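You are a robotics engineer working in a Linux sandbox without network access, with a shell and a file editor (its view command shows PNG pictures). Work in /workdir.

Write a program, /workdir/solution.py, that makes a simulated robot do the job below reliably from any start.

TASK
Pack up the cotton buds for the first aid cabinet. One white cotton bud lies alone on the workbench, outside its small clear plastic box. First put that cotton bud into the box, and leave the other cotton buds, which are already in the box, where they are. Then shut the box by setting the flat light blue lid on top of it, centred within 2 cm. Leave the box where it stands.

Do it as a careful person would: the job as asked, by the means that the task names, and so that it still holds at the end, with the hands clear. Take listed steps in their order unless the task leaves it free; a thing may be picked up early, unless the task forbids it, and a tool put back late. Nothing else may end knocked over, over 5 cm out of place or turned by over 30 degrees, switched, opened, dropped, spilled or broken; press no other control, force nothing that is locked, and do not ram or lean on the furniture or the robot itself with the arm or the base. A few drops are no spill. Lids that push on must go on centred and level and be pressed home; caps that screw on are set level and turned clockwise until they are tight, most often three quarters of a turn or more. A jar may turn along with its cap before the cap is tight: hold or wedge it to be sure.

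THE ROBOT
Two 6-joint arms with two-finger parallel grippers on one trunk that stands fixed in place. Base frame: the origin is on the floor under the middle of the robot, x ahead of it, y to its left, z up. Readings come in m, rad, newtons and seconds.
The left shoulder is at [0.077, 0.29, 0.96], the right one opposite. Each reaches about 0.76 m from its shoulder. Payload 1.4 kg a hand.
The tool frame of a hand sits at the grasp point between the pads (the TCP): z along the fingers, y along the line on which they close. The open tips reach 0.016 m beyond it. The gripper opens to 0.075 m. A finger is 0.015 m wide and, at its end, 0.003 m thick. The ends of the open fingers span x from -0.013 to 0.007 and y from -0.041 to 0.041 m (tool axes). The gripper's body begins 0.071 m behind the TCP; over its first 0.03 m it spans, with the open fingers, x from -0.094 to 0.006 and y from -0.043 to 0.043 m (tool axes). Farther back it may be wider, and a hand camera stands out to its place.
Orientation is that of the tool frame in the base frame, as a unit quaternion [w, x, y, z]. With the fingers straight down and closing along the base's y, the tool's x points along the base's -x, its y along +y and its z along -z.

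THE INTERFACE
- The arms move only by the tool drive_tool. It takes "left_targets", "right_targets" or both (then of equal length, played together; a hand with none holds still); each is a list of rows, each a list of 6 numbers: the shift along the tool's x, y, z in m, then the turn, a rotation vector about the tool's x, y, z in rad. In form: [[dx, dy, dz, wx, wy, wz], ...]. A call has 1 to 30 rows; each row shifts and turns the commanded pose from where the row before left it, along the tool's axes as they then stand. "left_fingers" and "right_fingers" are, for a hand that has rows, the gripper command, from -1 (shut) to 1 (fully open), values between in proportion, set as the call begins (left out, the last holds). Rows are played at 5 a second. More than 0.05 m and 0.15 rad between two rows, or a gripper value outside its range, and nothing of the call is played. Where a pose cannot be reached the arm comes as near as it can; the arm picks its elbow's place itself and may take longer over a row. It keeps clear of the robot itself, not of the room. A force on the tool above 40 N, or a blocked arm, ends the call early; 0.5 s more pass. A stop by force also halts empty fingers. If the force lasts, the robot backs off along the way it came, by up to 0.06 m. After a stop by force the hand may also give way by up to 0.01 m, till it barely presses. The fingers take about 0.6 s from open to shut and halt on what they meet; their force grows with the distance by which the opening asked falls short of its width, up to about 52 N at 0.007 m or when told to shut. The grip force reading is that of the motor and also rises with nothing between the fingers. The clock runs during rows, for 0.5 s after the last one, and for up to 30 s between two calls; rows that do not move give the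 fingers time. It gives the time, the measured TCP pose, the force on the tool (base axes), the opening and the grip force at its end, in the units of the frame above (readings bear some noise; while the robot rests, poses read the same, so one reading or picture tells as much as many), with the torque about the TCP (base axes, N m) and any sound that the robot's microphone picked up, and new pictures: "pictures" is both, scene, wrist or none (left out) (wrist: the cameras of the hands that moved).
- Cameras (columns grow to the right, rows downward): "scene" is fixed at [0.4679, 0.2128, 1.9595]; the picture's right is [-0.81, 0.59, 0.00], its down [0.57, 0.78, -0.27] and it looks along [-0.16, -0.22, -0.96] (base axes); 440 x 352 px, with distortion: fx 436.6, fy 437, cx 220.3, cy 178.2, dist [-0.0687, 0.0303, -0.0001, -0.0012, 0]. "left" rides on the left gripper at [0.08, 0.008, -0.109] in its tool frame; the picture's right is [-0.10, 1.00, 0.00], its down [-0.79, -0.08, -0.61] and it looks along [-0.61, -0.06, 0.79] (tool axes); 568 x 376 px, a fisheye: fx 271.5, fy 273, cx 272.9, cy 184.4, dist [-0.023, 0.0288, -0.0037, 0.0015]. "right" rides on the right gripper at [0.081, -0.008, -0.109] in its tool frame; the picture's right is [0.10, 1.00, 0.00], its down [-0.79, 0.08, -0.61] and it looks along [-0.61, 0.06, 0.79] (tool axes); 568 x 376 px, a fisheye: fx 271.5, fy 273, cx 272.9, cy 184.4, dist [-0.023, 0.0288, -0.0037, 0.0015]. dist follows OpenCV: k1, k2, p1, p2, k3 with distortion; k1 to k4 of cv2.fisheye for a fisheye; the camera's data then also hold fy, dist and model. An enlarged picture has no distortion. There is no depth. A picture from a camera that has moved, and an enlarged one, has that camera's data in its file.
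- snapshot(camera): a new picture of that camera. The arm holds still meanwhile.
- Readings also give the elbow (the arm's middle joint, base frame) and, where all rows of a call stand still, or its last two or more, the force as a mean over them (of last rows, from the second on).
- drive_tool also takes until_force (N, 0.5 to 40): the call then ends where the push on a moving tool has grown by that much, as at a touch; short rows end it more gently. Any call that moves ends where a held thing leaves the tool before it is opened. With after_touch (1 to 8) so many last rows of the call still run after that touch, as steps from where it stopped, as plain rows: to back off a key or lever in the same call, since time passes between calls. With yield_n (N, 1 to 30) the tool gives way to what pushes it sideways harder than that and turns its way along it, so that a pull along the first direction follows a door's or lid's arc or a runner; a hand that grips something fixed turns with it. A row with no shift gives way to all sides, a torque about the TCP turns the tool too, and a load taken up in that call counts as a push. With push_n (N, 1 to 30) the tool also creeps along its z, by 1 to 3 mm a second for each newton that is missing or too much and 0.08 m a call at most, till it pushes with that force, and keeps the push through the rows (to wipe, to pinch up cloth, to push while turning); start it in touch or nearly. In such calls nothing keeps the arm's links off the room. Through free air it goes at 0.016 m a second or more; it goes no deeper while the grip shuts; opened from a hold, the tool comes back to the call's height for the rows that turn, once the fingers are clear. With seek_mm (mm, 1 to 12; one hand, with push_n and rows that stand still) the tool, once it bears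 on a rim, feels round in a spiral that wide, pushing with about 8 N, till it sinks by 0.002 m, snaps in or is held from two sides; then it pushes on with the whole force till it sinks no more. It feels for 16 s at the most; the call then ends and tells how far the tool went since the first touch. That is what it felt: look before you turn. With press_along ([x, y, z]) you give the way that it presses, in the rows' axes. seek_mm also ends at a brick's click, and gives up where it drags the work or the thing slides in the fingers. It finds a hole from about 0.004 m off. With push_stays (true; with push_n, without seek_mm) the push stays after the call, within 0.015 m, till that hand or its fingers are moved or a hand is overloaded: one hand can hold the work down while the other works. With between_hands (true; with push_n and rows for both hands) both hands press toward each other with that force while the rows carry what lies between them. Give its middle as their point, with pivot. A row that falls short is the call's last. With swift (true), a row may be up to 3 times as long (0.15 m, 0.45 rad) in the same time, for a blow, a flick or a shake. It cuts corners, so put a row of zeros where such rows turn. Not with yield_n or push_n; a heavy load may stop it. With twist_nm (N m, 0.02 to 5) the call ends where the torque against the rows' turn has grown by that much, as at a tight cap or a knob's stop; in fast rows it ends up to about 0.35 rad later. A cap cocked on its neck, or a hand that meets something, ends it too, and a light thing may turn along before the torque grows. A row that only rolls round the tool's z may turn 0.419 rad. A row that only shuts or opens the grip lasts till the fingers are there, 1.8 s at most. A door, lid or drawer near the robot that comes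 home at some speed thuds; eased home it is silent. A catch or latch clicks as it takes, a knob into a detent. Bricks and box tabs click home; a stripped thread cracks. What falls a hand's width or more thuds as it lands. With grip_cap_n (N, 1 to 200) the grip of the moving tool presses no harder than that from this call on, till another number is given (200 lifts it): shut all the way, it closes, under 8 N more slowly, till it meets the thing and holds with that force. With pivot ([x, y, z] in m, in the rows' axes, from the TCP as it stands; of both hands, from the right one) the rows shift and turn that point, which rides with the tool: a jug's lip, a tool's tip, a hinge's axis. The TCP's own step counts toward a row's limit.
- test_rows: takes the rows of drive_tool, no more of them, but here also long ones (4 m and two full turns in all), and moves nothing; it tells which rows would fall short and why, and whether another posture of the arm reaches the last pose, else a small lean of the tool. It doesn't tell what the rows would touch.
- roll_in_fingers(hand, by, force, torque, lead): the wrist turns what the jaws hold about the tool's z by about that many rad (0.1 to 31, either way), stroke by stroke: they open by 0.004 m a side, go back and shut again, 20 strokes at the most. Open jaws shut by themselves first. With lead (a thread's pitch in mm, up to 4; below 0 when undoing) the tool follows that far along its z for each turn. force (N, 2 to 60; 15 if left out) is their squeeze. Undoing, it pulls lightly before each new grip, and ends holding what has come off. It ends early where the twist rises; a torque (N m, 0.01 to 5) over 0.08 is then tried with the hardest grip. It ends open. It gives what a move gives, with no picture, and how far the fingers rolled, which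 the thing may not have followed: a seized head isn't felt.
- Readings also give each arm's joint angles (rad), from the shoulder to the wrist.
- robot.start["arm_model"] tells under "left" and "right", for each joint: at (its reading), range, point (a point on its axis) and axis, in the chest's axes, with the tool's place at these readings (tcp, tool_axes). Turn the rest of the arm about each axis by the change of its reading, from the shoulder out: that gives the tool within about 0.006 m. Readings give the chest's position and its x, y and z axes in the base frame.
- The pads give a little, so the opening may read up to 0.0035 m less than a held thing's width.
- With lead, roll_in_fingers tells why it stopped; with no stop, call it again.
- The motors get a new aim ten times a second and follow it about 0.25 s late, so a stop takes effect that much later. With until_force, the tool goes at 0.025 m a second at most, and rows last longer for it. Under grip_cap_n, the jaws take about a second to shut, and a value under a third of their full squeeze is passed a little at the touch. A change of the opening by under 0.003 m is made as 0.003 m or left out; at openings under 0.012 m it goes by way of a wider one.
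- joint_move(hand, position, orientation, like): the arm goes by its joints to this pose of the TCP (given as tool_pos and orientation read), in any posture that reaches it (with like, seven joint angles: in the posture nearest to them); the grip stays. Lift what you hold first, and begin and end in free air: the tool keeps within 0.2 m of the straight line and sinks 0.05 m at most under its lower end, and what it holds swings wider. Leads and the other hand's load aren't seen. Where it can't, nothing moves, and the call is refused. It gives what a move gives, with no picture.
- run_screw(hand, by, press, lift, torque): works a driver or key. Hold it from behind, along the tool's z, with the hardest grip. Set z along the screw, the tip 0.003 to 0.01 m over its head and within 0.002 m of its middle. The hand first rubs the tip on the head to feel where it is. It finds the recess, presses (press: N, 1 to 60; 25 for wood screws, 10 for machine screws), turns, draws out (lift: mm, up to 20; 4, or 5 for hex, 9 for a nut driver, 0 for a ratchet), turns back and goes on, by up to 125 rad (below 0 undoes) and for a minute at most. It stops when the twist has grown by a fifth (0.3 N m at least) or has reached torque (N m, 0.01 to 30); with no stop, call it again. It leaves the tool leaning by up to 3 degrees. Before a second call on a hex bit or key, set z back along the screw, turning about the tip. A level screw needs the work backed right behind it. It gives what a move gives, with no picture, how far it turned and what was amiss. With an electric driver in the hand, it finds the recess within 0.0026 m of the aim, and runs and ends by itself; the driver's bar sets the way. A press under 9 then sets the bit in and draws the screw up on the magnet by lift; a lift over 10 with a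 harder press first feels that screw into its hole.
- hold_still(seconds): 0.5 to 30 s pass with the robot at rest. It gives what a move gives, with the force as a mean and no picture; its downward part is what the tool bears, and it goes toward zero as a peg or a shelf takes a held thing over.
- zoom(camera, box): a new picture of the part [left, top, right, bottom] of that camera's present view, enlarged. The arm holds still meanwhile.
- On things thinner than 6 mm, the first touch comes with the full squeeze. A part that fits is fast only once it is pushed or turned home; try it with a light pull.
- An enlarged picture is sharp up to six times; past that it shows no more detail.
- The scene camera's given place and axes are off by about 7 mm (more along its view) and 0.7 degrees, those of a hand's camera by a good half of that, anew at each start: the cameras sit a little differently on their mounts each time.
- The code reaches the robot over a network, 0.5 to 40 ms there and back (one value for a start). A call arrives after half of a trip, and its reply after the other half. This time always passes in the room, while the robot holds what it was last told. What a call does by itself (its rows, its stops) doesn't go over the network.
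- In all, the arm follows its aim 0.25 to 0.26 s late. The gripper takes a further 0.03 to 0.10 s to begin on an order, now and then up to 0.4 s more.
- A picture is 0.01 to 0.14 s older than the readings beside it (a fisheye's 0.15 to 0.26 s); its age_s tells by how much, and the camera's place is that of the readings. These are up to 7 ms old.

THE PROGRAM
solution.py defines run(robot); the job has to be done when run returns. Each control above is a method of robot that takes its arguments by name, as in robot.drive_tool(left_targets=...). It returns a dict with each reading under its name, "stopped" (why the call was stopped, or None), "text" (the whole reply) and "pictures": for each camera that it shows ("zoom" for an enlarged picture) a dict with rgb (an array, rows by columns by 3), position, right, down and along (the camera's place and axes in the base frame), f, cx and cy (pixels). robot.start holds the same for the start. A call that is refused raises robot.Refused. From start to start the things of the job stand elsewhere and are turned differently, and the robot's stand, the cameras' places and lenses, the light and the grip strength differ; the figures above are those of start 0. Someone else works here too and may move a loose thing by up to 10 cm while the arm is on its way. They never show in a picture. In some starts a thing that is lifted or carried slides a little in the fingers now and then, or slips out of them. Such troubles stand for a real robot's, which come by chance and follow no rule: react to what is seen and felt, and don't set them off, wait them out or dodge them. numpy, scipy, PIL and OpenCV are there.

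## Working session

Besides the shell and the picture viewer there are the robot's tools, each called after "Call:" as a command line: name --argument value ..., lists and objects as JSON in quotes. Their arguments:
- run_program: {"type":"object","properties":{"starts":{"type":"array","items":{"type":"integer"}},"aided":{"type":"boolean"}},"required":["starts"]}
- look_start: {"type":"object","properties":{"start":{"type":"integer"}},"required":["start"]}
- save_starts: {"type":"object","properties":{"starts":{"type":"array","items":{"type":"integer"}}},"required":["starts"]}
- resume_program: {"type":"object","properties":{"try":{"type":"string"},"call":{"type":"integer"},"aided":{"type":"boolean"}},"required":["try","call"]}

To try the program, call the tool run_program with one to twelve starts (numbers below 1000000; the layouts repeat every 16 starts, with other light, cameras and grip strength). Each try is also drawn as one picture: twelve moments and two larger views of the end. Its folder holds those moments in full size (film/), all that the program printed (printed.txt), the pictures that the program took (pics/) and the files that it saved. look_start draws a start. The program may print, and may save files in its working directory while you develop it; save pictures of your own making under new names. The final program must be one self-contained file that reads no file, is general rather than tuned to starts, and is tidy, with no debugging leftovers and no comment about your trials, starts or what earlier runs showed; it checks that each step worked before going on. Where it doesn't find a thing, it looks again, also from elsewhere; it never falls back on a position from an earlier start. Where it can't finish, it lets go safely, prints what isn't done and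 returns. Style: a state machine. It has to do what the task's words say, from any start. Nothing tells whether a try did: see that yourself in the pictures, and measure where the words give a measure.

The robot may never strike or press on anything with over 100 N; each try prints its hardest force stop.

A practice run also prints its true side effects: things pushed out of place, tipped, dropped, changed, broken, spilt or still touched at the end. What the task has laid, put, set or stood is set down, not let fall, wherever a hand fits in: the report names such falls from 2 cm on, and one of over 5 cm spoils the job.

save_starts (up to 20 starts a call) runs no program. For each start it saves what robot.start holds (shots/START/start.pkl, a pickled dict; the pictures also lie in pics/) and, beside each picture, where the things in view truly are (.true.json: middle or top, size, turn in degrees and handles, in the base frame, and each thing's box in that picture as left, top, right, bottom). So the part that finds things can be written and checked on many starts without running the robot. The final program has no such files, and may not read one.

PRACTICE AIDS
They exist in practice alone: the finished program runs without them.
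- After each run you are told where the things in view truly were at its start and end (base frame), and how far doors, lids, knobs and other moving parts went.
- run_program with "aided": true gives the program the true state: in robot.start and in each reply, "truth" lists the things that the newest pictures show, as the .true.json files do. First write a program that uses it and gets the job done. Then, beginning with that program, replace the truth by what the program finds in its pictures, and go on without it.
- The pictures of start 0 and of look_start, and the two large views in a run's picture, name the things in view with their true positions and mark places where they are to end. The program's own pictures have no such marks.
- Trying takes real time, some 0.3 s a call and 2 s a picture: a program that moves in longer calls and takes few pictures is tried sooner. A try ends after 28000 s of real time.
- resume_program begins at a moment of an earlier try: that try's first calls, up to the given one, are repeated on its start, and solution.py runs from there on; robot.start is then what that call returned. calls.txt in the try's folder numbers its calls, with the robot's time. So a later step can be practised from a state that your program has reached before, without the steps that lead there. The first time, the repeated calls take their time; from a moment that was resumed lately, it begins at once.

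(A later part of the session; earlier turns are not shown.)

```bash
cd /workdir; cat parts/30_find*
```

```text
# ---------------------------------------------------------------- finding the lid

def lid_coloured(rgb):
    off = chroma(rgb) - LID_TINT
    return (off[..., 0] < 0.07) & (off[..., 0] > -0.2) & (np.abs(off[..., 1]) < 0.22) & (rgb[..., 1] > 55)


def find_lid(view, height, tolerance):
    """The lid's top as a light blue rectangle of about the right size on that level, or None."""
    points = level_grid((*MIDDLE, height), REACH, 2 * CELL)
    mask = lid_coloured(sample(blur(view.rgb, 0.8), view.pixels(points))).astype(np.uint8)
    mask = cv2.morphologyEx(mask, cv2.MORPH_OPEN, disc(2))
    best, least = None, tolerance
    for outline in cv2.findContours(mask, cv2.RETR_EXTERNAL, cv2.CHAIN_APPROX_NONE)[0]:
        if len(outline) < 60:
            continue
        corners = cv2.boxPoints(cv2.minAreaRect(outline))[:, ::-1] * 2 * CELL + points[0, 0, :2]
        short, long = sorted(np.diff(corners[:3], axis=0), key=np.linalg.norm)
        sizes = np.array([np.linalg.norm(long), np.linalg.norm(short)])
        fill = cv2.contourArea(outline) * (2 * CELL) ** 2 / sizes.prod()
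        misfit = max(np.abs(np.log((sizes + 2 * CELL) / LID[:2])).max(), 0.9 - fill)
        if misfit < least:
            best, least = flat_pose(*corners.mean(axis=0), height, np.arctan2(long[1], long[0])), misfit
    return best


LID_CORNERS = SQUARE * LID
LID_TOP = level_grid((0, 0, 0), np.array(LID[:2]) / 2, 0.01).reshape(-1, 3)
LID_BLOCK = np.vstack([LID_CORNERS, LID_CORNERS - (0, 0, LID[2])])


def lid_outline(view, lid, reach):
    """Pixels on the edges of the lid's top, sought so many pixels around where they are expected, and their sides.

    Where a side faces the camera, the lower edge of its skirt counts too."""
    side = np.repeat(np.arange(4), 30)
    start, end = LID_CORNERS[side], LID_CORNERS[(side + 1) % 4]
    points = start + (end - start) * np.tile(np.linspace(0.04, 0.96, 30), 4)[:, None]
    pixels = view.pixels(apply(lid, points))
    along = unit(view.pixels(apply(lid, points + 0.01 * (end - start))) - pixels)
    outward = along[:, ::-1] * (1, -1)
    outward *= np.sign((outward * (pixels - view.pixels(apply(lid, 0.99 * points)))).sum(axis=1))[:, None]
    skirt = view.pixels(apply(lid, points - (0, 0, LID[2]))) - pixels
    skirt *= (skirt * outward).sum(axis=1, keepdims=True) > 0
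    lines = pixels[:, None] + outward[:, None] * np.arange(-reach - 3.5, reach + 3.51, 0.25)[:, None]
    top, foot = (np.mean([sample(view.rgb, edge + shift * along[:, None], cv2.BORDER_REPLICATE) for shift in (-1.5, 0, 1.5)],
                         axis=0).clip(0) for edge in (lines, lines + skirt[:, None]))
    slope = sum(np.linalg.norm(ndimage.gaussian_filter1d((rgb / 255) ** 1.5, 4, axis=1, order=1), axis=-1) for rgb in (top, foot))
    within, beyond = top[:, :-28], foot[:, 28:]
    red, yellow = np.moveaxis(chroma(within), -1, 0)
    fits = (red > -0.35) & (red < 0.04) & (yellow < 0.45) & (within[..., 1] > 35)
    fits &= np.linalg.norm(np.log((within + 8) / (beyond + 8)), axis=-1) > 0.35
    strength = (slope * (slope == ndimage.maximum_filter1d(slope, 7, axis=1)))[:, 14:-14] * fits
    found = lines[np.arange(len(lines)), strength.argmax(axis=1) + 14]
    good = (strength.max(axis=1) > 0) & view.inside(found, 5)
    return found[good], side[good]


def fit_lid(view, lid, spread, reaches):
    """Fits the lid's pose to its edges, within the given spread (shift, turn) of the guess.

    Returns the pose and the share of each side that agrees with it."""
    guess, step = lid, np.zeros(6)

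    def misses(step):
        corners = apply(nudged(guess, step * spread), LID_CORNERS) - view.eye
        return (rays * unit(np.cross(corners, np.roll(corners, -1, axis=0)))[side]).sum(axis=1) * view.focal[0]

    def costs(step):
        miss = misses(step) * 8 / reach
        return np.r_[np.sign(miss) * np.sqrt(np.log1p(miss ** 2)), step]

    for reach in reaches:
        pixels, side = lid_outline(view, lid, reach)
        if len(side) < 10:
            return guess, np.zeros(4)
        rays = view.rays(pixels)
        step = optimize.least_squares(costs, step).x
        lid = nudged(guess, step * spread)
    return lid, np.bincount(side[np.abs(misses(step)) < 1.0], minlength=4) / 30


# ---------------------------------------------------------------- finding cotton buds

def whiteness(rgb):
    """High for cotton; low for what is yellower, as wood is, or bluer, as the lid is."""
    return np.log(rgb.min(axis=-1) + 25) - 5 * np.clip(0.07 - chroma(rgb).sum(axis=-1), 0, 0.17)


def white_lines(rgb, origin):
    """Places and directions of thin white lines as long as a bud, in a picture from above; the plainest first."""
    white = blur(whiteness(rgb), 0.6)
    size = int(np.hypot(*white.shape)) + 2
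    best, heading = np.zeros_like(white), np.zeros_like(white)
    for degrees in range(0, 180, 3):
        warp = cv2.getRotationMatrix2D((white.shape[1] / 2, white.shape[0] / 2), degrees, 1)
        warp[:, 2] += (size - np.array(white.shape[::-1])) / 2
        turned = cv2.warpAffine(white, warp, (size, size))
        ridge = np.clip(turned - np.maximum(np.roll(turned, 3, 0), np.roll(turned, -3, 0)), -0.1, 0.5)
        score = cv2.warpAffine(cv2.blur(ridge, (66, 1)), warp, white.shape[::-1], flags=cv2.INTER_LINEAR | cv2.WARP_INVERSE_MAP)
        heading[score > best] = np.radians(90 - degrees)
        best = np.maximum(best, score)
    cells = np.argwhere((best > 0.12) & (best == cv2.dilate(best, disc(2))))
    lines = []
    for cell in sorted(cells, key=lambda cell: -best[tuple(cell)]):
        line = flat_pose(*(origin[:2] + cell * CELL), origin[2], heading[tuple(cell)])
        if not any(same_line(line, other) for other in lines):
            lines.append(line)
    return lines[:40]


def same_line(one, other):
    along, across, _ = np.abs(apply(np.linalg.inv(one), other[:3, 3]))
    return along < 0.6 * BUD[0] and across < 0.0025 + 0.05 * along


def bud_pattern():
    """Points over and around a bud, and how white each is."""
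    x, y = np.meshgrid(np.arange(-0.042, 0.0421, 0.00025), np.arange(-0.0035, 0.00351, 0.00025), indexing="ij")
    head = ((np.abs(x) - 0.0302) / 0.0075) ** 2 + (y / (BUD[1] / 2)) ** 2 < 1
    shape = (head | (np.abs(y) < 0.0012)) & (np.abs(x) < BUD[0] / 2)
    return np.stack([x, y, 0 * x], axis=-1)[::2, ::2].reshape(-1, 3), blur(shape, 2.0)[::2, ::2].ravel()


BUD_AXIS = np.linspace((-BUD[0] / 2, 0, 0), (BUD[0] / 2, 0, 0), 149)
BUD_POINTS, BUD_SHAPE = bud_pattern()
BUD_HALF = BUD_POINTS[BUD_POINTS[:, 0] < -0.01], BUD_SHAPE[BUD_POINTS[:, 0] < -0.01]    # what the fingers leave in view


def fit_white(view, frame, points, shape, along, across):
    """Slides and turns a frame in its plane till the white shape in it fits the picture.

    Returns the frame and the match, which is 1 at best."""
    shown = view.inside(view.pixels(apply(frame, points)), 6)
    if shown.mean() < 0.7:
        return frame, 0.0
    points, shape = points[shown][None], shape[shown] - shape[shown].mean()
    white = whiteness(view.rgb)

    def moved(step):
        return frame @ flat_pose(step[0] * 0.001, step[1] * 0.001, 0, step[2] * 0.02)

    def mismatch(step):
        seen = sample(white, view.pixels(apply(moved(step), points)))[0]
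        seen = np.clip(seen, *np.percentile(seen, (25, 85)))
        seen -= seen.mean()
        return -seen @ shape / (np.linalg.norm(seen) * np.linalg.norm(shape) + 1e-9)

    starts = itertools.product(np.arange(-along, along + 0.1, 2.0), np.arange(-across, across + 0.1, 1.0), [0.0])
    step = np.array(min(starts, key=mismatch))
    fit = optimize.minimize(mismatch, step, method="Nelder-Mead",
                            options=dict(initial_simplex=np.vstack([step, step + np.eye(3)]), xatol=0.03, fatol=1e-4))
    return moved(fit.x), -fit.fun


def fit_bud(view, bud, along=12, across=0):
    """The bud that lies within so many millimetres of the given one, and its match."""
    return fit_white(view, bud, BUD_POINTS, BUD_SHAPE, along, across)


def has_heads(view, bud):
    """Whether a white line thickens at its ends, which a gleam on an edge does not."""
    x, y = np.meshgrid(np.linspace(-0.033, 0.033, 67), (0, -0.0017, 0.0017, -0.003, 0.003))
    white = sample(whiteness(view.rgb), view.pixels(apply(bud, np.stack([x, y, 0 * x], axis=-1))))
    stick, heads = (white[:, part].mean(axis=1) for part in (np.abs(x[0]) < 0.02, np.abs(x[0]) > 0.027))
    return (heads - stick)[1:3].mean() > 0.15 * (stick[0] - stick[3:].mean())


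def find_buds(view, middle, reach):
    """The cotton buds that lie on the level of middle, within reach of it."""
    points = level_grid(middle, reach, CELL)
    buds = []
    for line in white_lines(sample(view.rgb, view.pixels(points)), points[0, 0]):
        bud, match = fit_bud(view, line)
        if match > 0.74 and has_heads(view, bud) and not any(same_line(bud, other) for other in buds):
            buds.append(bud)
    return buds


# ---------------------------------------------------------------- finding the box

def box_around(buds, height):
    """The clear box, which shows by the row of buds that it holds, and how wide that row is. None without one."""
    best = []
    for bud in buds:
        others = [np.linalg.inv(bud) @ other for other in buds]
        row = [other for other in others
               if abs(other[1, 0]) < 0.1 and abs(other[0, 3]) < 0.01 and -0.001 < other[1, 3] < BOX[1] - BUD[1]]
        if len(row) > len(best):
            best, first = row, bud
    if len(best) < 3:
        return None, 0.0
    frame = first @ flat_pose(0, 0, 0, np.median([np.arctan(other[1, 0] / other[0, 0]) for other in best]))
    places = apply(np.linalg.inv(frame) @ first, [other[:3, 3] for other in best])
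    x, y, _ = apply(frame, [np.median(places[:, 0]), (places[:, 1].min() + places[:, 1].max()) / 2, 0])
    return flat_pose(x, y, height, yaw_of(frame)), np.ptp(places[:, 1])


def fit_rim(view, box, reach):
    """The box slid by up to reach (along, across) and turned till its faintly darker rim fits the picture."""
    red = np.log(view.rgb[..., 0] + 8)
    ground = ((chroma(blur(view.rgb, 1.0))[..., 1] > 0.4) & (view.rgb[..., 1] > 30)).astype(np.float32)

    def best_shift(frame, axis):
        shifts = np.arange(-reach[axis] - 0.003, reach[axis] + 0.003, 0.0002)
        points = np.full((60, len(shifts), 3), BOX[2])
        points[..., 1 - axis] = np.linspace(-0.46, 0.46, 60)[:, None] * BOX[1 - axis]
        scores = -0.2 * (shifts / reach[axis]) ** 2
        for side in (-1, 1):
            points[..., axis] = side * BOX[axis] / 2 + shifts
            pixels = view.pixels(apply(frame, points))
            clear = ndimage.minimum_filter1d(sample(ground, pixels), 9, axis=1) > 0.9
            rise = side * ndimage.gaussian_filter1d(sample(red, pixels), 1.8, axis=1, order=1)
            rise = ndimage.uniform_filter1d(rise * clear, 7, axis=0)
            rise -= ndimage.median_filter(rise, (1, 31), mode="nearest")
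            scores += np.mean(np.tanh(rise / 0.012) * clear, axis=0)
        best = scores[15:-15].argmax() + 15
        return scores[best], shifts[best]

    frames = [box @ flat_pose(0, 0, 0, yaw) for yaw in np.arange(-0.048, 0.049, 0.006)]
    fits = np.array([[best_shift(frame, axis) for axis in (0, 1)] for frame in frames])
    best = fits[..., 0].sum(axis=1).argmax()
    scores, shifts = fits[best].T
    return box if scores[1] < 0.6 else frames[best] @ pose(position=(*shifts * (scores > 0.6), 0))


def inset(points, thing, size):
    """How far points lie within the outline of a thing of that size."""
    return (np.array(size[:2]) / 2 - np.abs(apply(np.linalg.inv(thing), points)[..., :2])).min(axis=-1)


def in_box(bud, box, margin=0.0):
    return inset(apply(bud, BUD_AXIS), box, BOX).min() > -margin


def free_place(box, buds):
    """The pose of a bud in the widest gap on the floor of the box."""
    wall = BOX[1] / 2 - BOX_WALL + BUD[1] / 2
    taken = np.sort([-wall, wall] + [apply(np.linalg.inv(box), bud[:3, 3])[1] for bud in buds])
    widest = np.diff(taken).argmax()
    across = np.clip(taken[widest:widest + 2].mean(), -0.012, 0.012)
    return box @ pose(position=(0, across, BOX_FLOOR + BUD[2] / 2))


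def box_stands(view, buds, cover=None):
    """Whether the buds of the box show where they were, as far as the outline of the cover does not hide them."""
    matches = []
    for bud in buds:
        clear = np.ones(len(BUD_POINTS), bool)
        if cover is not None:
            outline = cv2.convexHull(view.pixels(cover).astype(np.float32))
            clear = np.array([cv2.pointPolygonTest(outline, pixel, True) < -4
                              for pixel in view.pixels(apply(bud, BUD_POINTS)).tolist()])
        if clear.mean() > 0.1:
            found, match = fit_white(view, bud, BUD_POINTS[clear], BUD_SHAPE[clear], 2, 1)
            matches.append(match * (apart(found, bud) < 0.005))
    return not matches or np.percentile(matches, 25) > 0.3


def rested(bud, eye, height, box, lid):
    """A bud that is seen from the eye, as it lies on what is beneath it: the bench top, the lid or the box's walls."""
    along, slopes = BUD_AXIS[:, 0], np.linspace(-0.7, 0.7, 141)
    for _ in range(3):
        points = apply(bud, BUD_AXIS)
        ground = np.full(len(along), height)
        if box is not None:
            within = inset(points, box, BOX)
            ground += np.select([within > BOX_WALL, within > 0], [BOX_FLOOR + BUD[2] / 2, BOX[2]])
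        if lid is not None:
            ground = np.where(inset(points, lid, LID) > 0, points[:, 2] - apply(np.linalg.inv(lid), points)[:, 2], ground)
        middles = (ground - np.outer(slopes, along)).max(axis=1) + BUD[2] / 2
        best = (middles + 1e-4 * np.abs(slopes)).argmin()
        rays = points[[0, -1]] - eye
        ends = eye + rays * ((middles[best] + slopes[best] * along[[0, -1]] - eye[2]) / rays[:, 2])[:, None]
        way = unit(ends[1] - ends[0])
        bud = flat_pose(*ends.mean(axis=0), np.arctan2(way[1], way[0])) @ pose(turn([0, -np.arcsin(way[2]), 0]))
    return bud
```

```bash
cd /workdir; cat parts/40_clutter* parts/45_survey*
```

```text
# ---------------------------------------------------------------- keeping clear of other things

VOXEL = 0.003
TALLEST = 0.12


class Clutter:
    """The room that other things may take up: whatever hides the wood from the scene camera."""

    def __init__(self, bench, box, lid):
        self.points = level_grid((*MIDDLE, bench.height), REACH, VOXEL)
        wood = cv2.morphologyEx(bench.wood.astype(np.uint8), cv2.MORPH_OPEN, disc(2))
        labels, _ = ndimage.label(wood)
        wood = (labels == np.bincount(labels.ravel(), wood.ravel()).argmax()).astype(np.uint8)
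        top = cv2.fillConvexPoly(np.zeros_like(wood), cv2.convexHull(cv2.findNonZero(wood)), 1)
        box_block = None if box is None else apply(box, np.vstack([SQUARE * BOX, SQUARE * BOX + (0, 0, BOX[2])]))
        for block in (box_block, None if lid is None else apply(lid, LID_BLOCK)):
            if block is not None:
                cv2.fillConvexPoly(wood, cv2.convexHull(np.int32(np.round(bench.pixels(block)))), 1)
        hidden = cv2.morphologyEx(1 - wood, cv2.MORPH_OPEN, disc(4))
        self.top = sample(cv2.erode(top, disc(8)), bench.pixels(self.points)) > 0
        solid = [self.top]
        for level in np.arange(0, TALLEST, VOXEL):
            solid.append(solid[-1] & (sample(hidden, bench.pixels(self.points + (0, 0, level))) > 0))
        solid = np.stack(solid[1:] + 10 * [np.zeros_like(self.top)], axis=-1)
        if box is not None:
            solid[inset(self.points, box, BOX) > 0, :int(BOX[2] / VOXEL) + 1] = True
        self.gaps = ndimage.distance_transform_edt(~solid) * VOXEL

    def cells(self, points):
        return np.moveaxis((points - self.points[0, 0]) / VOXEL, -1, 0)

    def risk(self, poses, body):
        """How closely a body comes to things in these poses. Nearness low down counts most, being surest."""
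        cells = self.cells(np.array([apply(place, body) for place in poses]))
        gaps = ndimage.map_coordinates(self.gaps, cells, order=1, cval=1.0, mode="nearest")
        return (np.exp(-gaps / 0.005 - np.maximum(cells[2], 0) * VOXEL / 0.06)).sum(axis=1).mean()

    def overhang(self, poses, body):
        """The share of a body that is not above the bench top in these poses."""
        cells = self.cells(np.array([apply(place, body) for place in poses]))
        return 1 - ndimage.map_coordinates(self.top.astype(float), cells[:2], order=0).mean()


def hand_body(opening):
    """Points on the fingers, the gripper and its camera, in the frame of the tips."""
    points = []
    for back in (0, 0.008, 0.016, 0.025, 0.035, 0.045, 0.057, 0.07):
        outer = opening / 2 + np.interp(back, (0, 0.02, 0.07), (0.003, 0.006, 0.028))
        xs = np.linspace(-0.011 - 1.3 * back, 0.115 * back, 3 + int(back / 0.012))
        points += itertools.product(xs, (-outer, outer), [-back])
    points += itertools.product(np.linspace(-0.1, 0, 5), np.linspace(-0.06, 0.06, 5), [-0.085])
    points += itertools.product((0.055, 0.095), (-0.03, 0, 0.03), (-0.14, -0.11))
    return np.array(points)
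# ---------------------------------------------------------------- what is where

class Survey:
    """The bench and the things of the job, as the scene camera shows them with the arms out of the way."""

    def __init__(self, robot, height):
        self.robot = robot
        self.wide = View(robot.snapshot(camera="scene")["pictures"]["scene"])
        self.height = height
        self.bench = self.lid = self.box = None
        self.boxed, self.row = [], 0.0    # the buds in the box, and how wide their row is
        self.loose = []                   # the other buds, the plainest first
        self.seek_lid(self.wide, self.close_up)
        if self.height is not None:
            self.map_bench()

    def close_up(self, view, points, margin):
        picture = self.robot.zoom(camera="scene", box=frame_around(view, points, margin))["pictures"]["zoom"]
        return View(picture, view.gains)

    def map_bench(self):
        points = level_grid((*MIDDLE, self.height), REACH, 0.01)
        pixels = self.wide.pixels(points)
        wood = points[ndimage.binary_opening(wood_coloured(sample(self.wide.rgb, pixels)), iterations=2)]
        views = [self.wide]
        for middle in level_grid((*MIDDLE, self.height), (0.09, 0.27), 0.18).reshape(-1, 3):
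            tile = wood[np.abs(wood - middle).max(axis=1) < 0.11]
            if len(tile) > 40:
                views.append(self.close_up(self.wide, tile, 4))
        self.bench = BenchMap(views, self.height)
        self.seek_buds(self.bench, MIDDLE, REACH, lambda _, points, margin: self.close_up(self.wide, points, margin))

    def seek_lid(self, view, close_up):
        """Finds the lid. As it lies flat at first, its size then tells the height of the bench top."""
        known = self.height is not None
        lid = find_lid(view, self.height + 2 * LID[2] if known else 0.8, 0.25)
        if lid is None:
            return
        close = close_up(view, apply(lid, LID_BLOCK), 12)
        lid, sides = fit_lid(close, lid, (0.02, 0.02, 0.05, 1e-5, 1e-5, 0.1), (20, 6, 3))
        if known and (abs(lid[2, 3] - self.height - LID[2]) > 0.003 or np.sort(sides)[1] < 0.6):
            lid, sides = fit_lid(close, lid, (0.01, 0.01, 0.01, 0.1, 0.1, 0.1), (20, 10, 6, 3))
        if np.sort(sides)[1] > 0.3:
            self.lid = lid
            self.height = self.height if known else lid[2, 3] - LID[2]

    def seek_buds(self, view, middle, reach, close_up):
        buds = find_buds(view, (*middle, self.height + BUD[2] / 2), reach)
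        box = box_around(buds, self.height)[0] if self.box is None else self.box
        if box is not None and np.all(np.abs(box[:2, 3] - middle) < np.subtract(reach, 0.06)):
            self.seek_box(close_up(view, apply(box, SQUARE * BOX * 1.4), 6), box)
        for bud in buds:
            if self.box is None or not in_box(bud, self.box, 0.003):
                bud = rested(bud, view.eye, self.height, self.box, self.lid)
                if self.lies_clear(bud) and not any(same_line(bud, other) for other in self.loose):
                    self.loose.append(bud)
        self.loose = [bud for bud in self.loose if self.box is None or not in_box(bud, self.box, 0.003)]

    def seek_box(self, close, guess):
        """Finds the box by the row of buds that it holds, and by its rim as far as that row leaves it play."""
        buds = find_buds(close, guess[:3, 3] + (0, 0, BOX_FLOOR + BUD[2] / 2), 0.07)
        box, row = box_around(buds, self.height)
        if box is None:
            return
        play = max(0.001, (FULL_ROW - row) / 2)
        box = fit_rim(close, box, (min(play, 0.004), play))
        boxed = [bud for bud in buds if in_box(bud, box)]
        if len(boxed) > len(self.boxed):
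            self.box, self.boxed, self.row = box, boxed, row

    def lies_clear(self, bud):
        """Whether the ground beside a bud is the bench top or the lid, so that it is no mark on some other thing."""
        beside = sample(self.bench.rgb, self.bench.pixels(apply(bud, BUD_AXIS + [[(0, -0.006, 0)], [(0, 0.006, 0)]])))
        return np.mean(wood_coloured(beside) | lid_coloured(beside)) > 0.4
```

```bash
cd /workdir; cat parts/50_arm* parts/60_plan*
```

```text
# ---------------------------------------------------------------- the arms

TIPS = pose(position=(0.007, 0, 0.0145))    # the lowest corner of leaning fingers, in the tool frame
TIPS_WIDER = 0.00325                        # how much farther apart the tips' middles are than the pads
FULL_OPENING = 0.075
FRICTION = np.array([4, 14, 8, 7, 5, 4]) * 1e-3    # how far each joint trails its command (rad)


class Trouble(Exception):
    """A step did not go as it should."""


def tips_reading(reply, side):
    w, x, y, z = reply[side + "_orientation"]
    return pose(Rotation.from_quat([x, y, z, w]).as_matrix(), reply[side + "_tool_pos"]) @ TIPS


def straight(start, goal, shift, swing):
    """Poses from start to goal in equal steps no longer than the given ones."""
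    step = difference(goal, start)
    count = int(max(np.linalg.norm(step[:3]) / shift, np.linalg.norm(step[3:]) / swing)) + 1
    return [nudged(start, step * (index + 1) / count) for index in range(count)]


class Chain:
    """The kinematics of an arm, from its joint angles to its finger tips."""

    def __init__(self, start, side):
        model = start["arm_model"][side]
        limits = np.array(model["range"])
        moving = limits[:, 1] > limits[:, 0]
        chest = pose(np.transpose(start["chest axes"]), start["chest position"])
        self.limits = limits[moving]
        self.home = np.array(model["at"])[moving]
        self.points = apply(chest, model["point"])[moving]
        self.axes = unit(np.array(model["axis"])[moving] @ chest[:3, :3].T)
        self.tips = tips_reading(start, side)

    def forward(self, angles):
        """The pose of the tips and its Jacobian."""
        frame, axes, points = np.eye(4), [], []
        for rotation, axis, point in zip(turn(self.axes * (angles - self.home)[:, None]), self.axes, self.points):
            axes.append(frame[:3, :3] @ axis)
            points.append(apply(frame, point))
            frame = frame @ pose(rotation, point - rotation @ point)
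        tips = frame @ self.tips
        return tips, np.hstack([np.cross(axes, tips[:3, 3] - np.array(points)), axes]).T

    def inverse(self, goal, angles=None):
        """Joint angles for a pose of the tips, or None if it is out of reach."""
        angles = self.home if angles is None else angles
        for _ in range(30):
            tips, jacobian = self.forward(angles)
            error = difference(goal, tips)
            if np.abs(error).max() < 1e-5:
                return angles
            step = np.linalg.solve(jacobian.T @ jacobian + 1e-6 * np.eye(6), jacobian.T @ error)
            angles = np.clip(angles + step * min(1, 0.4 / np.abs(step).max()), *self.limits.T)
        return None

    def slack(self, poses):
        """How far the joints stay from their limits along these poses (rad); 0 if one is out of reach."""
        angles, least = None, np.inf
        for goal in poses:
            angles = self.inverse(goal, angles)
            if angles is None:
                return 0.0
            room = np.minimum(angles - self.limits[:, 0], self.limits[:, 1] - angles)
            room[2] = min(0.75 * (angles[2] - self.limits[2, 0]), 0.5 * (self.limits[2, 1] - angles[2]))
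            least = min(least, room.min())
        return least


def finger_tips(view, hand, opening):
    """Where the tips of the open fingers lie in the camera's frame, judged by their outline, or None."""
    grey = view.rgb.mean(axis=-1)
    corners = []
    for side in (-1, 1):
        left, top = (view.pixels(apply(hand, [-0.003, side * (opening + TIPS_WIDER) / 2, 0])) - (40, 50)).astype(int)
        patch = grey[max(top, 0):top + 100, max(left, 0):left + 80]
        if patch.shape != (100, 80):
            return None
        patch = cv2.resize(patch, None, fx=4, fy=4, interpolation=cv2.INTER_CUBIC)
        labels, _ = ndimage.label(patch < np.percentile(patch, (3, 70)).mean())
        finger = labels == np.bincount(labels[-1], labels[-1] > 0).argmax()
        row = finger.any(axis=1).argmax()
        if not 8 < row < 340 or not 12 < finger[row + 30].sum() < 100:
            return None
        corners.append([left + (np.flatnonzero(finger[row + 30]).mean() + 0.5) / 4 - 0.5, top + row / 4 - 0.5])
    rays = view.rays(corners) @ hand[:3, :3]
    rays /= rays[:, 2:]
    middle = view.pose[:3, 3] + hand[:3, :3] @ rays.mean(axis=0) * (opening + TIPS_WIDER) / (rays[1, 1] - rays[0, 1])
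    if abs(rays[1, 0] - rays[0, 0]) > 0.025 or np.linalg.norm(middle - hand[:3, 3]) > 0.015:
        return None
    return np.linalg.inv(view.pose) @ pose(hand[:3, :3], middle)


class Arm:
    """One arm with its camera. All poses are those of the finger tips."""

    def __init__(self, robot, side):
        self.robot, self.side = robot, side
        self.chain = Chain(robot.start, side)
        self.read(robot.start)
        self.command = self.reading
        self.offset = np.zeros(6)    # from the reading to the pose on the map
        self.mount = None            # the tips in the camera's frame
        self.leads = np.array([-FRICTION, FRICTION])

    def read(self, reply):
        self.reading = tips_reading(reply, self.side)
        self.opening = reply[self.side + "_grip_width"]
        self.angles = list(reply[self.side + "_joint angles"])

    @property
    def pose(self):
        return nudged(self.reading, self.offset)

    def aim(self, goal):
        """What the arm must read to be at that pose on the map."""
        return nudged(goal, -self.offset)

    def play(self, commands, opening=None, **options):
        rows = []
        for command in commands:
            step = TIPS @ np.linalg.inv(self.command) @ command @ np.linalg.inv(TIPS)
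            rows.append([*step[:3, 3].tolist(), *turn_vector(step[:3, :3]).tolist()])
            self.command = command
        if opening is not None:
            options[self.side + "_fingers"] = float(np.clip(2 * opening / FULL_OPENING - 1, -1, 1))
        for first in range(0, len(rows), 30):
            reply = self.robot.drive_tool(**{self.side + "_targets": rows[first:first + 30]}, **options)
            self.read(reply)
            if reply["stopped"] or "out of reach" in reply["text"]:
                self.command = self.reading
                raise Trouble(f"the {self.side} arm stopped short: {reply['stopped'] or 'out of reach'}")

    def move(self, *goals, pace=0.025, **options):
        commands = [self.command]
        for goal in goals:
            commands += straight(commands[-1], self.aim(goal), pace, min(5 * pace, 0.12))
        self.play(commands[1:] + commands[-1:], **options)

    def rest_at(self, goal):
        """Names a pose outright, in free air, so that the command is known exactly again."""
        tool = self.aim(goal) @ np.linalg.inv(TIPS)
        x, y, z, w = Rotation.from_matrix(tool[:3, :3]).as_quat().tolist()
        self.read(self.robot.joint_move(hand=self.side, position=tool[:3, 3].tolist(), orientation=[w, x, y, z], like=self.angles))
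        self.command = self.aim(goal)

    def grip(self, opening, **options):
        self.play([self.command] * 7, opening, **options)

    def glide(self, goal, free=True):
        """A short straight move in which each joint's command leads by what its friction holds it back.

        In free air, what is still missing at the end improves the leads."""
        way = [self.chain.inverse(self.reading)]
        for step in straight(self.reading, self.aim(goal), 0.006, 0.03):
            way.append(None if way[-1] is None else self.chain.inverse(step, way[-1]))
        if way[-1] is None:
            raise Trouble(f"the {self.side} arm cannot reach its goal")
        travel = way[-1] - way[0]
        moving, which = np.abs(travel) > 0.001, ((travel > 0).astype(int), np.arange(6))
        commands = [self.chain.forward(angles + self.leads[which] * moving)[0] for angles in way[1:] + 2 * way[-1:]]
        self.play(straight(self.command, commands[0], 0.03, 0.1) + commands[1:] + [self.aim(goal)])
        reached = self.chain.inverse(self.reading, way[-1])
        if free and reached is not None:
            self.leads[which] += 0.5 * np.clip(way[-1] - reached, -FRICTION, FRICTION) * moving

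    def is_at(self, goal, sideways, upwards):
        error = difference(goal, self.pose)
        return np.hypot(*error[:2]) < sideways and abs(error[2]) < upwards and np.linalg.norm(error[3:]) < 0.014

    def settle(self, goal, sideways, upwards):
        """Glides to the goal till the tips are within so much of it."""
        for _ in range(6):
            if not self.is_at(goal, sideways, upwards):
                self.glide(goal)

    def picture(self):
        """The hand camera's view, placed by the readings and the known offset."""
        self.play([self.command], pictures="none")
        view = View(self.robot.snapshot(camera=self.side)["pictures"][self.side])
        self.nominal = np.linalg.inv(view.pose) @ self.reading
        view.pose = self.pose @ np.linalg.inv(self.nominal if self.mount is None else self.mount)
        return view

    def close_up(self, view, points, margin=6):
        """An enlarged picture of these points, from where the view was taken."""
        picture = self.robot.zoom(camera=self.side, box=frame_around(view, points, margin))["pictures"]["zoom"]
        close = View(picture, view.gains)
        close.pose = view.pose @ self.nominal @ np.linalg.inv(self.reading) @ close.pose
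        return close

    def find_tips(self):
        """With the fingers open over a light ground, learns where they are for the camera."""
        view = self.picture()
        hand = view.pose @ self.nominal
        tips = apply(hand, [[0, -0.055, 0], [0, 0.055, 0]])
        close = self.close_up(view, tips)
        found = finger_tips(close, hand, self.opening)
        if found is not None:
            self.mount = np.linalg.inv(view.pose) @ close.pose @ found
        return found is not None

    def locate(self, view, bench):
        """Places a fresh view on the map by the grain of the wood, and corrects the arm's offset. Tells if it could."""
        placed = bench.place(view)
        if placed:
            self.offset = difference(view.pose @ (self.nominal if self.mount is None else self.mount), self.reading)
        return placed

    def look(self, bench):
        view = self.picture()
        if not self.locate(view, bench):
            raise Trouble(f"the {self.side} hand cannot tell where it is")
        return view
# ---------------------------------------------------------------- choosing grips and ways

CARRY = 0.04    # how high above the bench top things are carried
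TOUCH = 0.0013  # how high the tips are above the bench top when the pads touch it
HALF_TURN = flat_pose(0, 0, 0, np.pi)


def stood_off(hand, back=0.025, up=0.08):
    """The hand above and behind that pose, from where its camera sees what it is to grip."""
    return pose(hand[:3, :3], hand[:3, 3] + unit(hand[:3, 0] * (1, 1, 0)) * back + (0, 0, up))


def choose_grip(arms, clutter, thing, goal, depth, slides, opening, tried):
    """The arm, the grip in the thing's frame and the turn of thing and goal that best suit reach and room.

    The choice is added to those tried; one that keeps coming back makes way for another."""
    body, table = hand_body(opening), clutter.points[0, 0, 2]
    options = []
    for start, end, lean, slide in itertools.product((thing, thing @ HALF_TURN), (goal, goal @ HALF_TURN), range(10, 55, 5), slides):
        grip = pose(hand_rotation(0, np.radians(lean)), (slide, 0, -depth))
        pick, place = start @ grip, end @ grip
        leans = np.degrees(np.arcsin([-pick[2, 0], -place[2, 0]]))
        if leans.max() < 37:
            risk = sum(clutter.risk([hand, raised(hand, 0.02), stood_off(hand)], body) for hand in (pick, place))
            options.append((risk + 12 * abs(slide) + 0.02 * abs(lean - 25), start, end, grip))
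    best, least = None, np.inf
    for (cost, start, end, grip), arm in itertools.product(sorted(options, key=lambda option: option[0]), arms):
        if cost >= least:
            break
        pick, place = start @ grip, end @ grip
        above = [pose(hand[:3, :3], (*hand[:2, 3], table + CARRY + 0.01)) for hand in (pick, place)]
        poses = [stood_off(pick), pick] + straight(*above, 0.08, 0.5) + [place, stood_off(place)]
        slack = arm.chain.slack([arm.aim(hand) for hand in poses])
        repeats = sum(other is arm and np.linalg.norm(difference(hand, place)[3:]) < 0.13 for other, hand in tried)
        cost += 6 * max(0, 0.75 - slack) + 0.3 * (arm.mount is None) + 0.5 * max(0, repeats - 1)
        if slack > 0.2 and cost < least:
            best, least = (arm, start, end, grip), cost
    if best is None:
        raise Trouble("neither arm reaches both the thing and its place")
    tried.append((best[0], best[2] @ best[3]))
    return best


def choose_way(arm, clutter, goal, load=None):
    """Poses that lead the arm to the goal clear of other things, and keep a load low and over the bench."""
    body = hand_body(arm.opening) if load is None else np.vstack([hand_body(arm.opening), load])
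    whole = difference(goal, arm.pose)
    aside = (-0.1, -0.05, 0, 0.05, 0.1)
    options = []
    for x, y, z, share in itertools.product(aside, aside, (0, 0.05), (0, 0.5, 1)):
        via = nudged(arm.pose, np.r_[whole[:3] / 2 + (x, y, z), whole[3:] * share])
        poses = straight(arm.pose, via, 0.02, 0.2) + straight(via, goal, 0.02, 0.2)
        length = np.linalg.norm(np.diff([arm.pose[:3, 3], via[:3, 3], goal[:3, 3]], axis=0), axis=1).sum()
        cost = length + 0.02 * abs(share - 0.5) + 0.04 * len(poses) * clutter.risk(poses, body)
        if load is not None:
            cost += 6 * z + clutter.overhang(poses, load)
        options.append((cost, via, poses))
    for _, via, poses in sorted(options, key=lambda option: option[0]):
        if arm.chain.slack([arm.aim(hand) for hand in poses[::2] + [goal]]) > 0.12:
            return via, goal
    raise Trouble(f"the {arm.side} arm finds no way")


def low_corner(corner):
    """A corner of the skirt's lower edge, in the frame of the lid."""
    return np.array([*corner, -2]) * LID / 2


def hooked(seat, corner, outside, depth, rise):
    """The lid tipped towards one corner, whose skirt is so far outside its seat and so deep below the box's rim.

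    The corners next to that one are higher by rise."""
    low = low_corner(corner)
    tip = turn([-corner[1] * rise / LID[1], corner[0] * rise / LID[0], 0])
    return seat @ pose(tip, low + (*(outside * np.array(corner)), LID_SKIRT - depth)) @ pose(position=-low)
```

```bash
cd /workdir; cat parts/70_job*
```

```text
# ---------------------------------------------------------------- the job

PARK = {"left": (0.27, 0.47, 1.0), "right": (0.27, -0.47, 1.0)}
LOOKOUTS = ((0.42, -0.08), (0.42, 0.14), (0.56, 0.03), (0.42, 0.34), (0.56, 0.24), (0.42, -0.28))
SEATED = BOX[2] + LID[2] - LID_SKIRT    # how high the top of the shut lid is
BUD_OPENING = 0.016
MOST_TROUBLES = 12
MOST_SEATINGS = 3
MOST_PUSH = 0.010                       # how far the box may give way before the lid is just left lying on it
RISE = 0.009                            # how much higher than its hooked corner the lid's next corners are held


class Job:
    """A state machine: each state is a method that returns the next one."""

    def __init__(self, robot):
        self.robot = robot
        self.arms = [Arm(robot, side) for side in PARK]
        self.parked = set()
        self.seen = self.clutter = None
        self.box = None           # where the box was last seen
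        self.box_home = None      # where it stood when the lid first came
        self.doubted = None       # where it was expected when a hand camera missed it
        self.lid_home = None      # where the lid last lay on the bench
        self.others = 0           # how many buds the box holds without the lone one
        self.bud_in = False
        self.seatings = 0
        self.shut_at = None       # where the lid was left on the box
        self.tried = []           # the grips chosen for the thing in hand
        self.arm = None           # the arm at work
        self.origin = None        # where it took what it holds
        self.width = 0.0          # how wide that thing is
        self.shape = None         # points on that thing
        self.held = None          # that thing, in the frame of the tips
        self.goal = None          # where that thing is to go
        self.corner = None        # the corner of the lid that goes onto the box first

    def run(self):
        state, troubles = self.survey, 0
        while state is not None:
            try:
                state = state()
            except (Trouble, self.robot.Refused) as trouble:
                print("Trouble:", trouble)
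                troubles += 1
                state = self.recover if troubles < MOST_TROUBLES else self.give_up if troubles == MOST_TROUBLES else self.report

    # ---- states

    def survey(self):
        self.park()
        self.seen = Survey(self.robot, self.seen and self.seen.height)
        if self.missing():
            return self.look_around
        return self.decide

    def look_around(self):
        """Looks for what the scene camera does not show with a hand camera, from one place after another."""
        seen = self.seen
        hints = [thing[:2, 3] for thing in (seen.box, self.box) if thing is not None]
        for spot in hints[:1] + list(LOOKOUTS):
            arm = self.look_at(spot)
            if arm is None:
                continue
            view = arm.picture()
            if seen.bench is not None and not arm.locate(view, seen.bench):
                continue
            if seen.lid is None:
                seen.seek_lid(view, arm.close_up)
            if seen.bench is not None:
                seen.seek_buds(view, spot, 0.16, arm.close_up)
            elif seen.height is not None:
                return self.survey
            if not self.missing():
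                break
        return self.decide

    def decide(self):
        seen = self.seen
        if seen.lid is None:
            raise Trouble("the lid is not to be seen")
        if not self.covered():
            if seen.box is None:
                raise Trouble("the box is not to be seen")
            self.box = seen.box
        self.clutter = Clutter(seen.bench, self.box, seen.lid)
        if self.covered():
            if self.shut_at is not None and apart(seen.lid, self.shut_at) < 0.005:
                return self.report
            self.shut_at = None
            return self.pick_lid
        self.shut_at = None
        if self.bud_counted_in() or (self.bud_in and not seen.loose):
            self.bud_in = True
            return self.pick_lid
        if not seen.loose:
            raise Trouble("the lone cotton bud is not to be seen")
        self.bud_in, self.others = False, max(self.others, len(seen.boxed))
        return self.pick_bud

    def pick_bud(self):
        seen = self.seen
        bud = seen.loose[len(self.tried) % len(seen.loose)]
        place = raised(free_place(self.box, seen.boxed), 0.005)
        depth = BUD[2] / 2 - TOUCH
        arm, bud, self.goal, grip = choose_grip(self.arms, self.clutter, bud, place, depth, [0], BUD_OPENING, self.tried)
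        bud = self.bud_near(self.approach(arm, bud @ grip), bud)
        arm.move(raised(bud @ grip, 0.025), pace=0.015, opening=BUD_OPENING)
        bud = self.bud_near(arm.look(seen.bench), bud)
        arm.settle(raised(bud @ grip, 0.012), 0.002, 0.003)
        for push in (0.003, 0.005, 0.007):
            arm.glide(raised(bud @ grip, -push), free=False)
            view = arm.look(seen.bench)
            if arm.pose[2, 3] < (bud @ grip)[2, 3] + 0.0005:
                break
        bud, match = fit_white(view, bud, *BUD_HALF, 4, 2)
        if match < 0.7 or abs(apply(np.linalg.inv(arm.pose), bud[:3, 3])[1]) > 0.006:
            raise Trouble("the cotton bud is not between the fingers")
        self.origin, self.width, self.shape = raised(arm.pose, 0.003), 0.0, BUD_AXIS[::12]
        along = apply(np.linalg.inv(bud), arm.pose[:3, 3])[0]
        arm.grip(0, grip_cap_n=20)
        self.held = np.linalg.inv(pose(position=(along, 0, 0)) @ grip)
        arm.glide(self.at_height(arm.pose, CARRY))
        self.check_bud(arm.look(seen.bench))
        return self.carry_bud

    def carry_bud(self):
        """Brings the bud in over a long side of the box, where it could not catch on the rim if it fell."""
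        arm = self.arm
        above = self.at_height(self.hand_for(self.goal), CARRY)
        sides = [nudged(above, np.r_[self.box[:3, 1] * side * (BOX[1] / 2 + 0.02), 0, 0, 0]) for side in (-1, 1)]
        load, body = apply(self.held, self.shape), hand_body(0)
        self.carry(min(sides, key=lambda hand: self.clutter.risk([hand], body) + self.clutter.overhang([hand], load)))
        arm.move(above, pace=0.01)
        return self.lay_bud

    def lay_bud(self):
        arm, seen = self.arm, self.seen
        self.check_box(arm.look(seen.bench))
        for _ in range(5):
            arm.settle(self.at_height(self.hand_for(self.goal), BOX[2] + 0.007), 0.001, 0.002)
            self.check_bud(arm.look(seen.bench), sure=False)
            if arm.is_at(self.at_height(self.hand_for(self.goal), BOX[2] + 0.007), 0.0015, 0.003):
                break
        arm.settle(raised(self.hand_for(self.goal), 0.007), 0.0012, 0.003)
        self.check_bud(arm.look(seen.bench), sure=False)
        arm.settle(self.hand_for(self.goal), 0.0015, 0.002)
        self.check_bud(arm.look(seen.bench))
        bud = arm.pose @ self.held
        if not in_box(bud, self.box) or bud[2, 3] > self.goal[2, 3] + 0.006:
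            raise Trouble("the cotton bud does not go down into the box")
        arm.grip(0.015)
        self.origin, self.tried, self.bud_in = None, [], True
        return self.survey

    def pick_lid(self):
        """Takes the lid for the box. If it lies badly on the box, it is laid aside first."""
        seen = self.seen
        aside = self.covered() and self.lid_home is not None
        place = self.lid_home if aside else raised(self.box, SEATED)
        depth, slides = LID[2] - 0.002, np.arange(-0.032, 0.033, 0.008)
        arm, lid, self.goal, grip = choose_grip(self.arms, self.clutter, seen.lid, place, depth, slides, FULL_OPENING, self.tried)
        lid = self.lid_near(self.approach(arm, lid @ grip), lid, 0.005, (12, 6, 3))
        if self.is_seated(lid):
            self.shut_at = lid
            return self.survey
        arm.move(raised(lid @ grip, 0.025), pace=0.015)
        lid = self.lid_near(arm.look(seen.bench), lid, 0.005, (8, 4, 3))
        arm.settle(raised(lid @ grip, 0.012), 0.0015, 0.003)
        for _ in range(3):
            arm.glide(raised(lid @ grip, -0.001), free=False)
            if arm.pose[2, 3] < (lid @ grip)[2, 3] + 0.001:
                break
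        self.origin, self.width, self.shape = arm.pose, LID[1], LID_TOP - (0, 0, LID[2])
        arm.grip(0, grip_cap_n=25)
        self.held = np.linalg.inv(arm.pose) @ lid
        self.held[1, 3] = 0
        self.check_lid(arm.look(seen.bench))
        arm.glide(self.at_height(arm.pose, CARRY))
        self.check_lid(arm.look(seen.bench))
        if aside:
            self.origin = self.hand_for(self.goal)
            return self.recover
        if tilt_of(lid) < 0.05:
            self.lid_home = lid
        return self.carry_lid

    def carry_lid(self):
        self.carry(self.hand_for(self.goal))
        return self.hook_lid

    def hook_lid(self):
        """Tips the lid and lowers the skirt of one corner outside the box."""
        arm, bench = self.arm, self.seen.bench
        view = arm.look(bench)
        self.check_lid(view)
        self.check_box(view, apply(arm.pose @ self.held, LID_BLOCK))

        def hand(corner, depth):
            return self.hand_for(hooked(self.goal, corner, 0.0025, depth, RISE))

        self.corner = max(((-1, -1), (-1, 1)), key=lambda corner: arm.chain.slack([arm.aim(hand(corner, 0))]))
        for depth, sideways, upwards in ((-0.005, 0.0015, 0.0025), (0.0035, 0.002, 0.0015)):
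            for _ in range(4):
                arm.settle(hand(self.corner, depth), sideways, upwards)
                self.check_lid(arm.look(bench))
                if arm.is_at(hand(self.corner, depth), sideways + 0.0005, upwards + 0.0005):
                    break
        return self.shut_lid

    def shut_lid(self):
        """Draws the hooked corner snug and lowers the rest. The light box gives way, so the lid never goes back."""
        arm = self.arm
        farthest = np.full(2, -0.0008)

        def draw(depth, rise):
            arm.glide(self.hand_for(hooked(self.goal, self.corner, farthest - 0.0009, depth, rise)), free=False)
            self.check_lid(arm.look(self.seen.bench))
            lid, low = np.linalg.inv(self.goal) @ arm.pose @ self.held, low_corner(self.corner)
            outside = (apply(lid, low) - low)[:2] * self.corner
            np.minimum(farthest, outside, out=farthest)
            return np.all(outside < farthest + 0.0006), apply(lid, LID_CORNERS)[:, 2].max()

        self.seatings += 1
        self.box_home = self.box if self.box_home is None else self.box_home
        for _ in range(2):
            for _ in range(3):
                snug, _ = draw(0.004, RISE)
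                if snug:
                    break
            for depth in (0.006, 0.008):
                _, proud = draw(depth, 0)
                if proud < 0.0035:
                    return self.release_lid
            if apart(arm.pose @ self.held, self.box_home) > MOST_PUSH:
                self.seatings = MOST_SEATINGS
                break
        if self.seatings < MOST_SEATINGS:
            raise Trouble("the lid does not go down over the box")
        return self.release_lid

    def release_lid(self):
        arm = self.arm
        lid = arm.pose @ self.held
        arm.grip(FULL_OPENING)
        self.origin = None
        arm.move(raised(arm.pose, 0.03), pace=0.01)
        lid = self.lid_near(arm.look(self.seen.bench), lid, 0.005, (12, 6, 3))
        if not self.is_seated(lid) and self.seatings < MOST_SEATINGS:
            raise Trouble("the lid does not sit right on the box")
        self.shut_at = lid
        return self.survey

    def recover(self):
        self.put_back()
        return self.survey

    def give_up(self):
        self.put_back()
        self.park()
        return self.report

    def report(self):
        if not self.bud_in:
            print("Not done: the lone cotton bud is not in the box.")
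        if self.shut_at is None:
            print("Not done: the lid does not shut the box.")
        elif not self.is_seated(self.shut_at):
            print("Not quite done: the lid lies on the box, but its skirt is not down all round.")
        elif self.bud_in:
            print("Done: the cotton bud is in the box and the lid is on.")

    # ---- what the states share

    def covered(self):
        """Whether the lid lies or leans on the box."""
        if self.box is None or self.seen.lid is None:
            return False
        return inset(apply(self.seen.lid, LID_TOP), self.box, BOX).max() > 0.003

    def bud_counted_in(self):
        """Whether the box holds one bud more, and either it was laid there or none lies about."""
        return 0 < self.others < len(self.seen.boxed) and (self.bud_in or not self.seen.loose)

    def missing(self):
        """Whether something that the next step needs has not been seen."""
        seen = self.seen
        if seen.lid is None or self.covered():
            return seen.lid is None
        return not self.bud_counted_in() and (not seen.loose or seen.row < FULL_ROW - BUD[1])

    def is_seated(self, lid):
        return abs(lid[2, 3] - self.seen.height - SEATED) < 0.0015 and tilt_of(lid) < 0.03

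    def hand_for(self, place):
        """Where the hand has to be for the held thing to be at that place."""
        return place @ np.linalg.inv(self.held)

    def at_height(self, hand, height):
        return raised(hand, self.seen.height + height - hand[2, 3])

    def park(self, but=None):
        for arm in self.arms:
            if arm is but or arm.side in self.parked:
                continue
            goal = nudged(pose(hand_rotation(0, 0.3), PARK[arm.side]), arm.offset)
            if self.clutter is not None and arm.pose[2, 3] < self.seen.height + TALLEST:
                self.withdraw(arm)
                arm.move(*choose_way(arm, self.clutter, goal), pace=0.04)
            else:
                arm.move(goal, pace=0.04)
            arm.rest_at(goal)
            self.parked.add(arm.side)

    def withdraw(self, arm):
        clear = self.at_height(arm.pose, max(arm.pose[2, 3] - self.seen.height, CARRY + 0.01))
        for back in (0.025, 0.05, 0.08):
            away = self.at_height(stood_off(clear, back), max(clear[2, 3] - self.seen.height, 0.09))
            if arm.chain.slack([arm.aim(away)]) > 0.15:
                break
        arm.move(clear, away, pace=0.015)

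    def carry(self, hand):
        """Carries the held thing to above where the hand would set it down."""
        way = choose_way(self.arm, self.clutter, self.at_height(hand, CARRY), apply(self.held, self.shape))
        self.arm.move(*way, pace=0.02)

    def put_back(self):
        """Sets down what the arm may hold where it took it."""
        origin, self.origin = self.origin, None
        if origin is None:
            return
        arm = self.arm
        if abs(arm.opening - self.width) < 0.01:
            arm.move(self.at_height(arm.pose, CARRY), pace=0.01)
            self.carry(origin)
            arm.locate(arm.picture(), self.seen.bench)
            arm.settle(raised(origin, 0.012), 0.002, 0.003)
            arm.glide(origin, free=False)
        arm.grip(arm.opening + 0.016)

    def look_at(self, spot):
        """Brings a hand camera over that spot, high above all things. Returns its arm, or None if none reaches."""
        height = 0.8 if self.seen.height is None else self.seen.height
        for arm, lean in itertools.product(sorted(self.arms, key=lambda arm: -spot[1] * PARK[arm.side][1]), (20, 30)):
            way = unit(np.subtract(spot, arm.chain.points[0, :2]))
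            hand = pose(hand_rotation(np.arctan2(way[1], way[0]), np.radians(lean)), (*(spot - 0.06 * way), height + TALLEST + 0.02))
            if arm.chain.slack(straight(arm.reading, arm.aim(hand), 0.05, 0.3)) > 0.2:
                self.park(but=arm)
                self.parked.discard(arm.side)
                arm.move(hand, pace=0.04, opening=FULL_OPENING)
                return arm
        return None

    def approach(self, arm, pick):
        """Brings the open hand to where it sees the thing, and returns that view."""
        self.park(but=arm)
        self.parked.discard(arm.side)
        self.arm = arm
        arm.move(*choose_way(arm, self.clutter, stood_off(pick)), pace=0.04, opening=FULL_OPENING)
        for lower in (0.01, 0.02, 0.03):
            if arm.mount is not None or arm.find_tips():
                break
            arm.look(self.seen.bench)
            arm.move(raised(stood_off(pick), -lower))
        return arm.look(self.seen.bench)

    def bud_near(self, view, bud):
        bud, match = fit_bud(view, bud, 8, 4)
        if match < 0.75:
            raise Trouble("the cotton bud is no longer where it was")
        return bud

    def lid_near(self, view, lid, spread, reaches):
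        lid, sides = fit_lid(view, lid, (spread,) * 3 + (10 * spread,) * 3, reaches)
        if np.sort(sides)[1] < 0.3 or sides.mean() < 0.45:
            raise Trouble("the lid is not where it should be")
        return lid

    def check_bud(self, view, sure=True):
        """Sees how the bud sits in the fingers. In front of other buds it need not show."""
        bud, match = fit_white(view, self.arm.pose @ self.held, *BUD_HALF, 10, 1)
        if match > 0.8:
            self.held = np.linalg.inv(self.arm.pose) @ bud
        elif self.arm.opening < 0.0005 or (sure and match < 0.6):
            raise Trouble("the cotton bud is not in the fingers as it should be")

    def check_lid(self, view):
        if abs(self.arm.opening - LID[1]) > 0.005:
            raise Trouble("the lid is not in the fingers")
        self.held = np.linalg.inv(self.arm.pose) @ self.lid_near(view, self.arm.pose @ self.held, 0.005, (16, 6, 3))

    def check_box(self, view, cover=None):
        """A box that was missed before and then found unmoved is merely hard to see from here."""
        if self.doubted is not None and apart(self.doubted, self.box) < 0.003:
            return
        if not box_stands(view, self.seen.boxed, cover):
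            self.doubted = self.box
            raise Trouble("the box is no longer where it was")


def run(robot):
    Job(robot).run()
```

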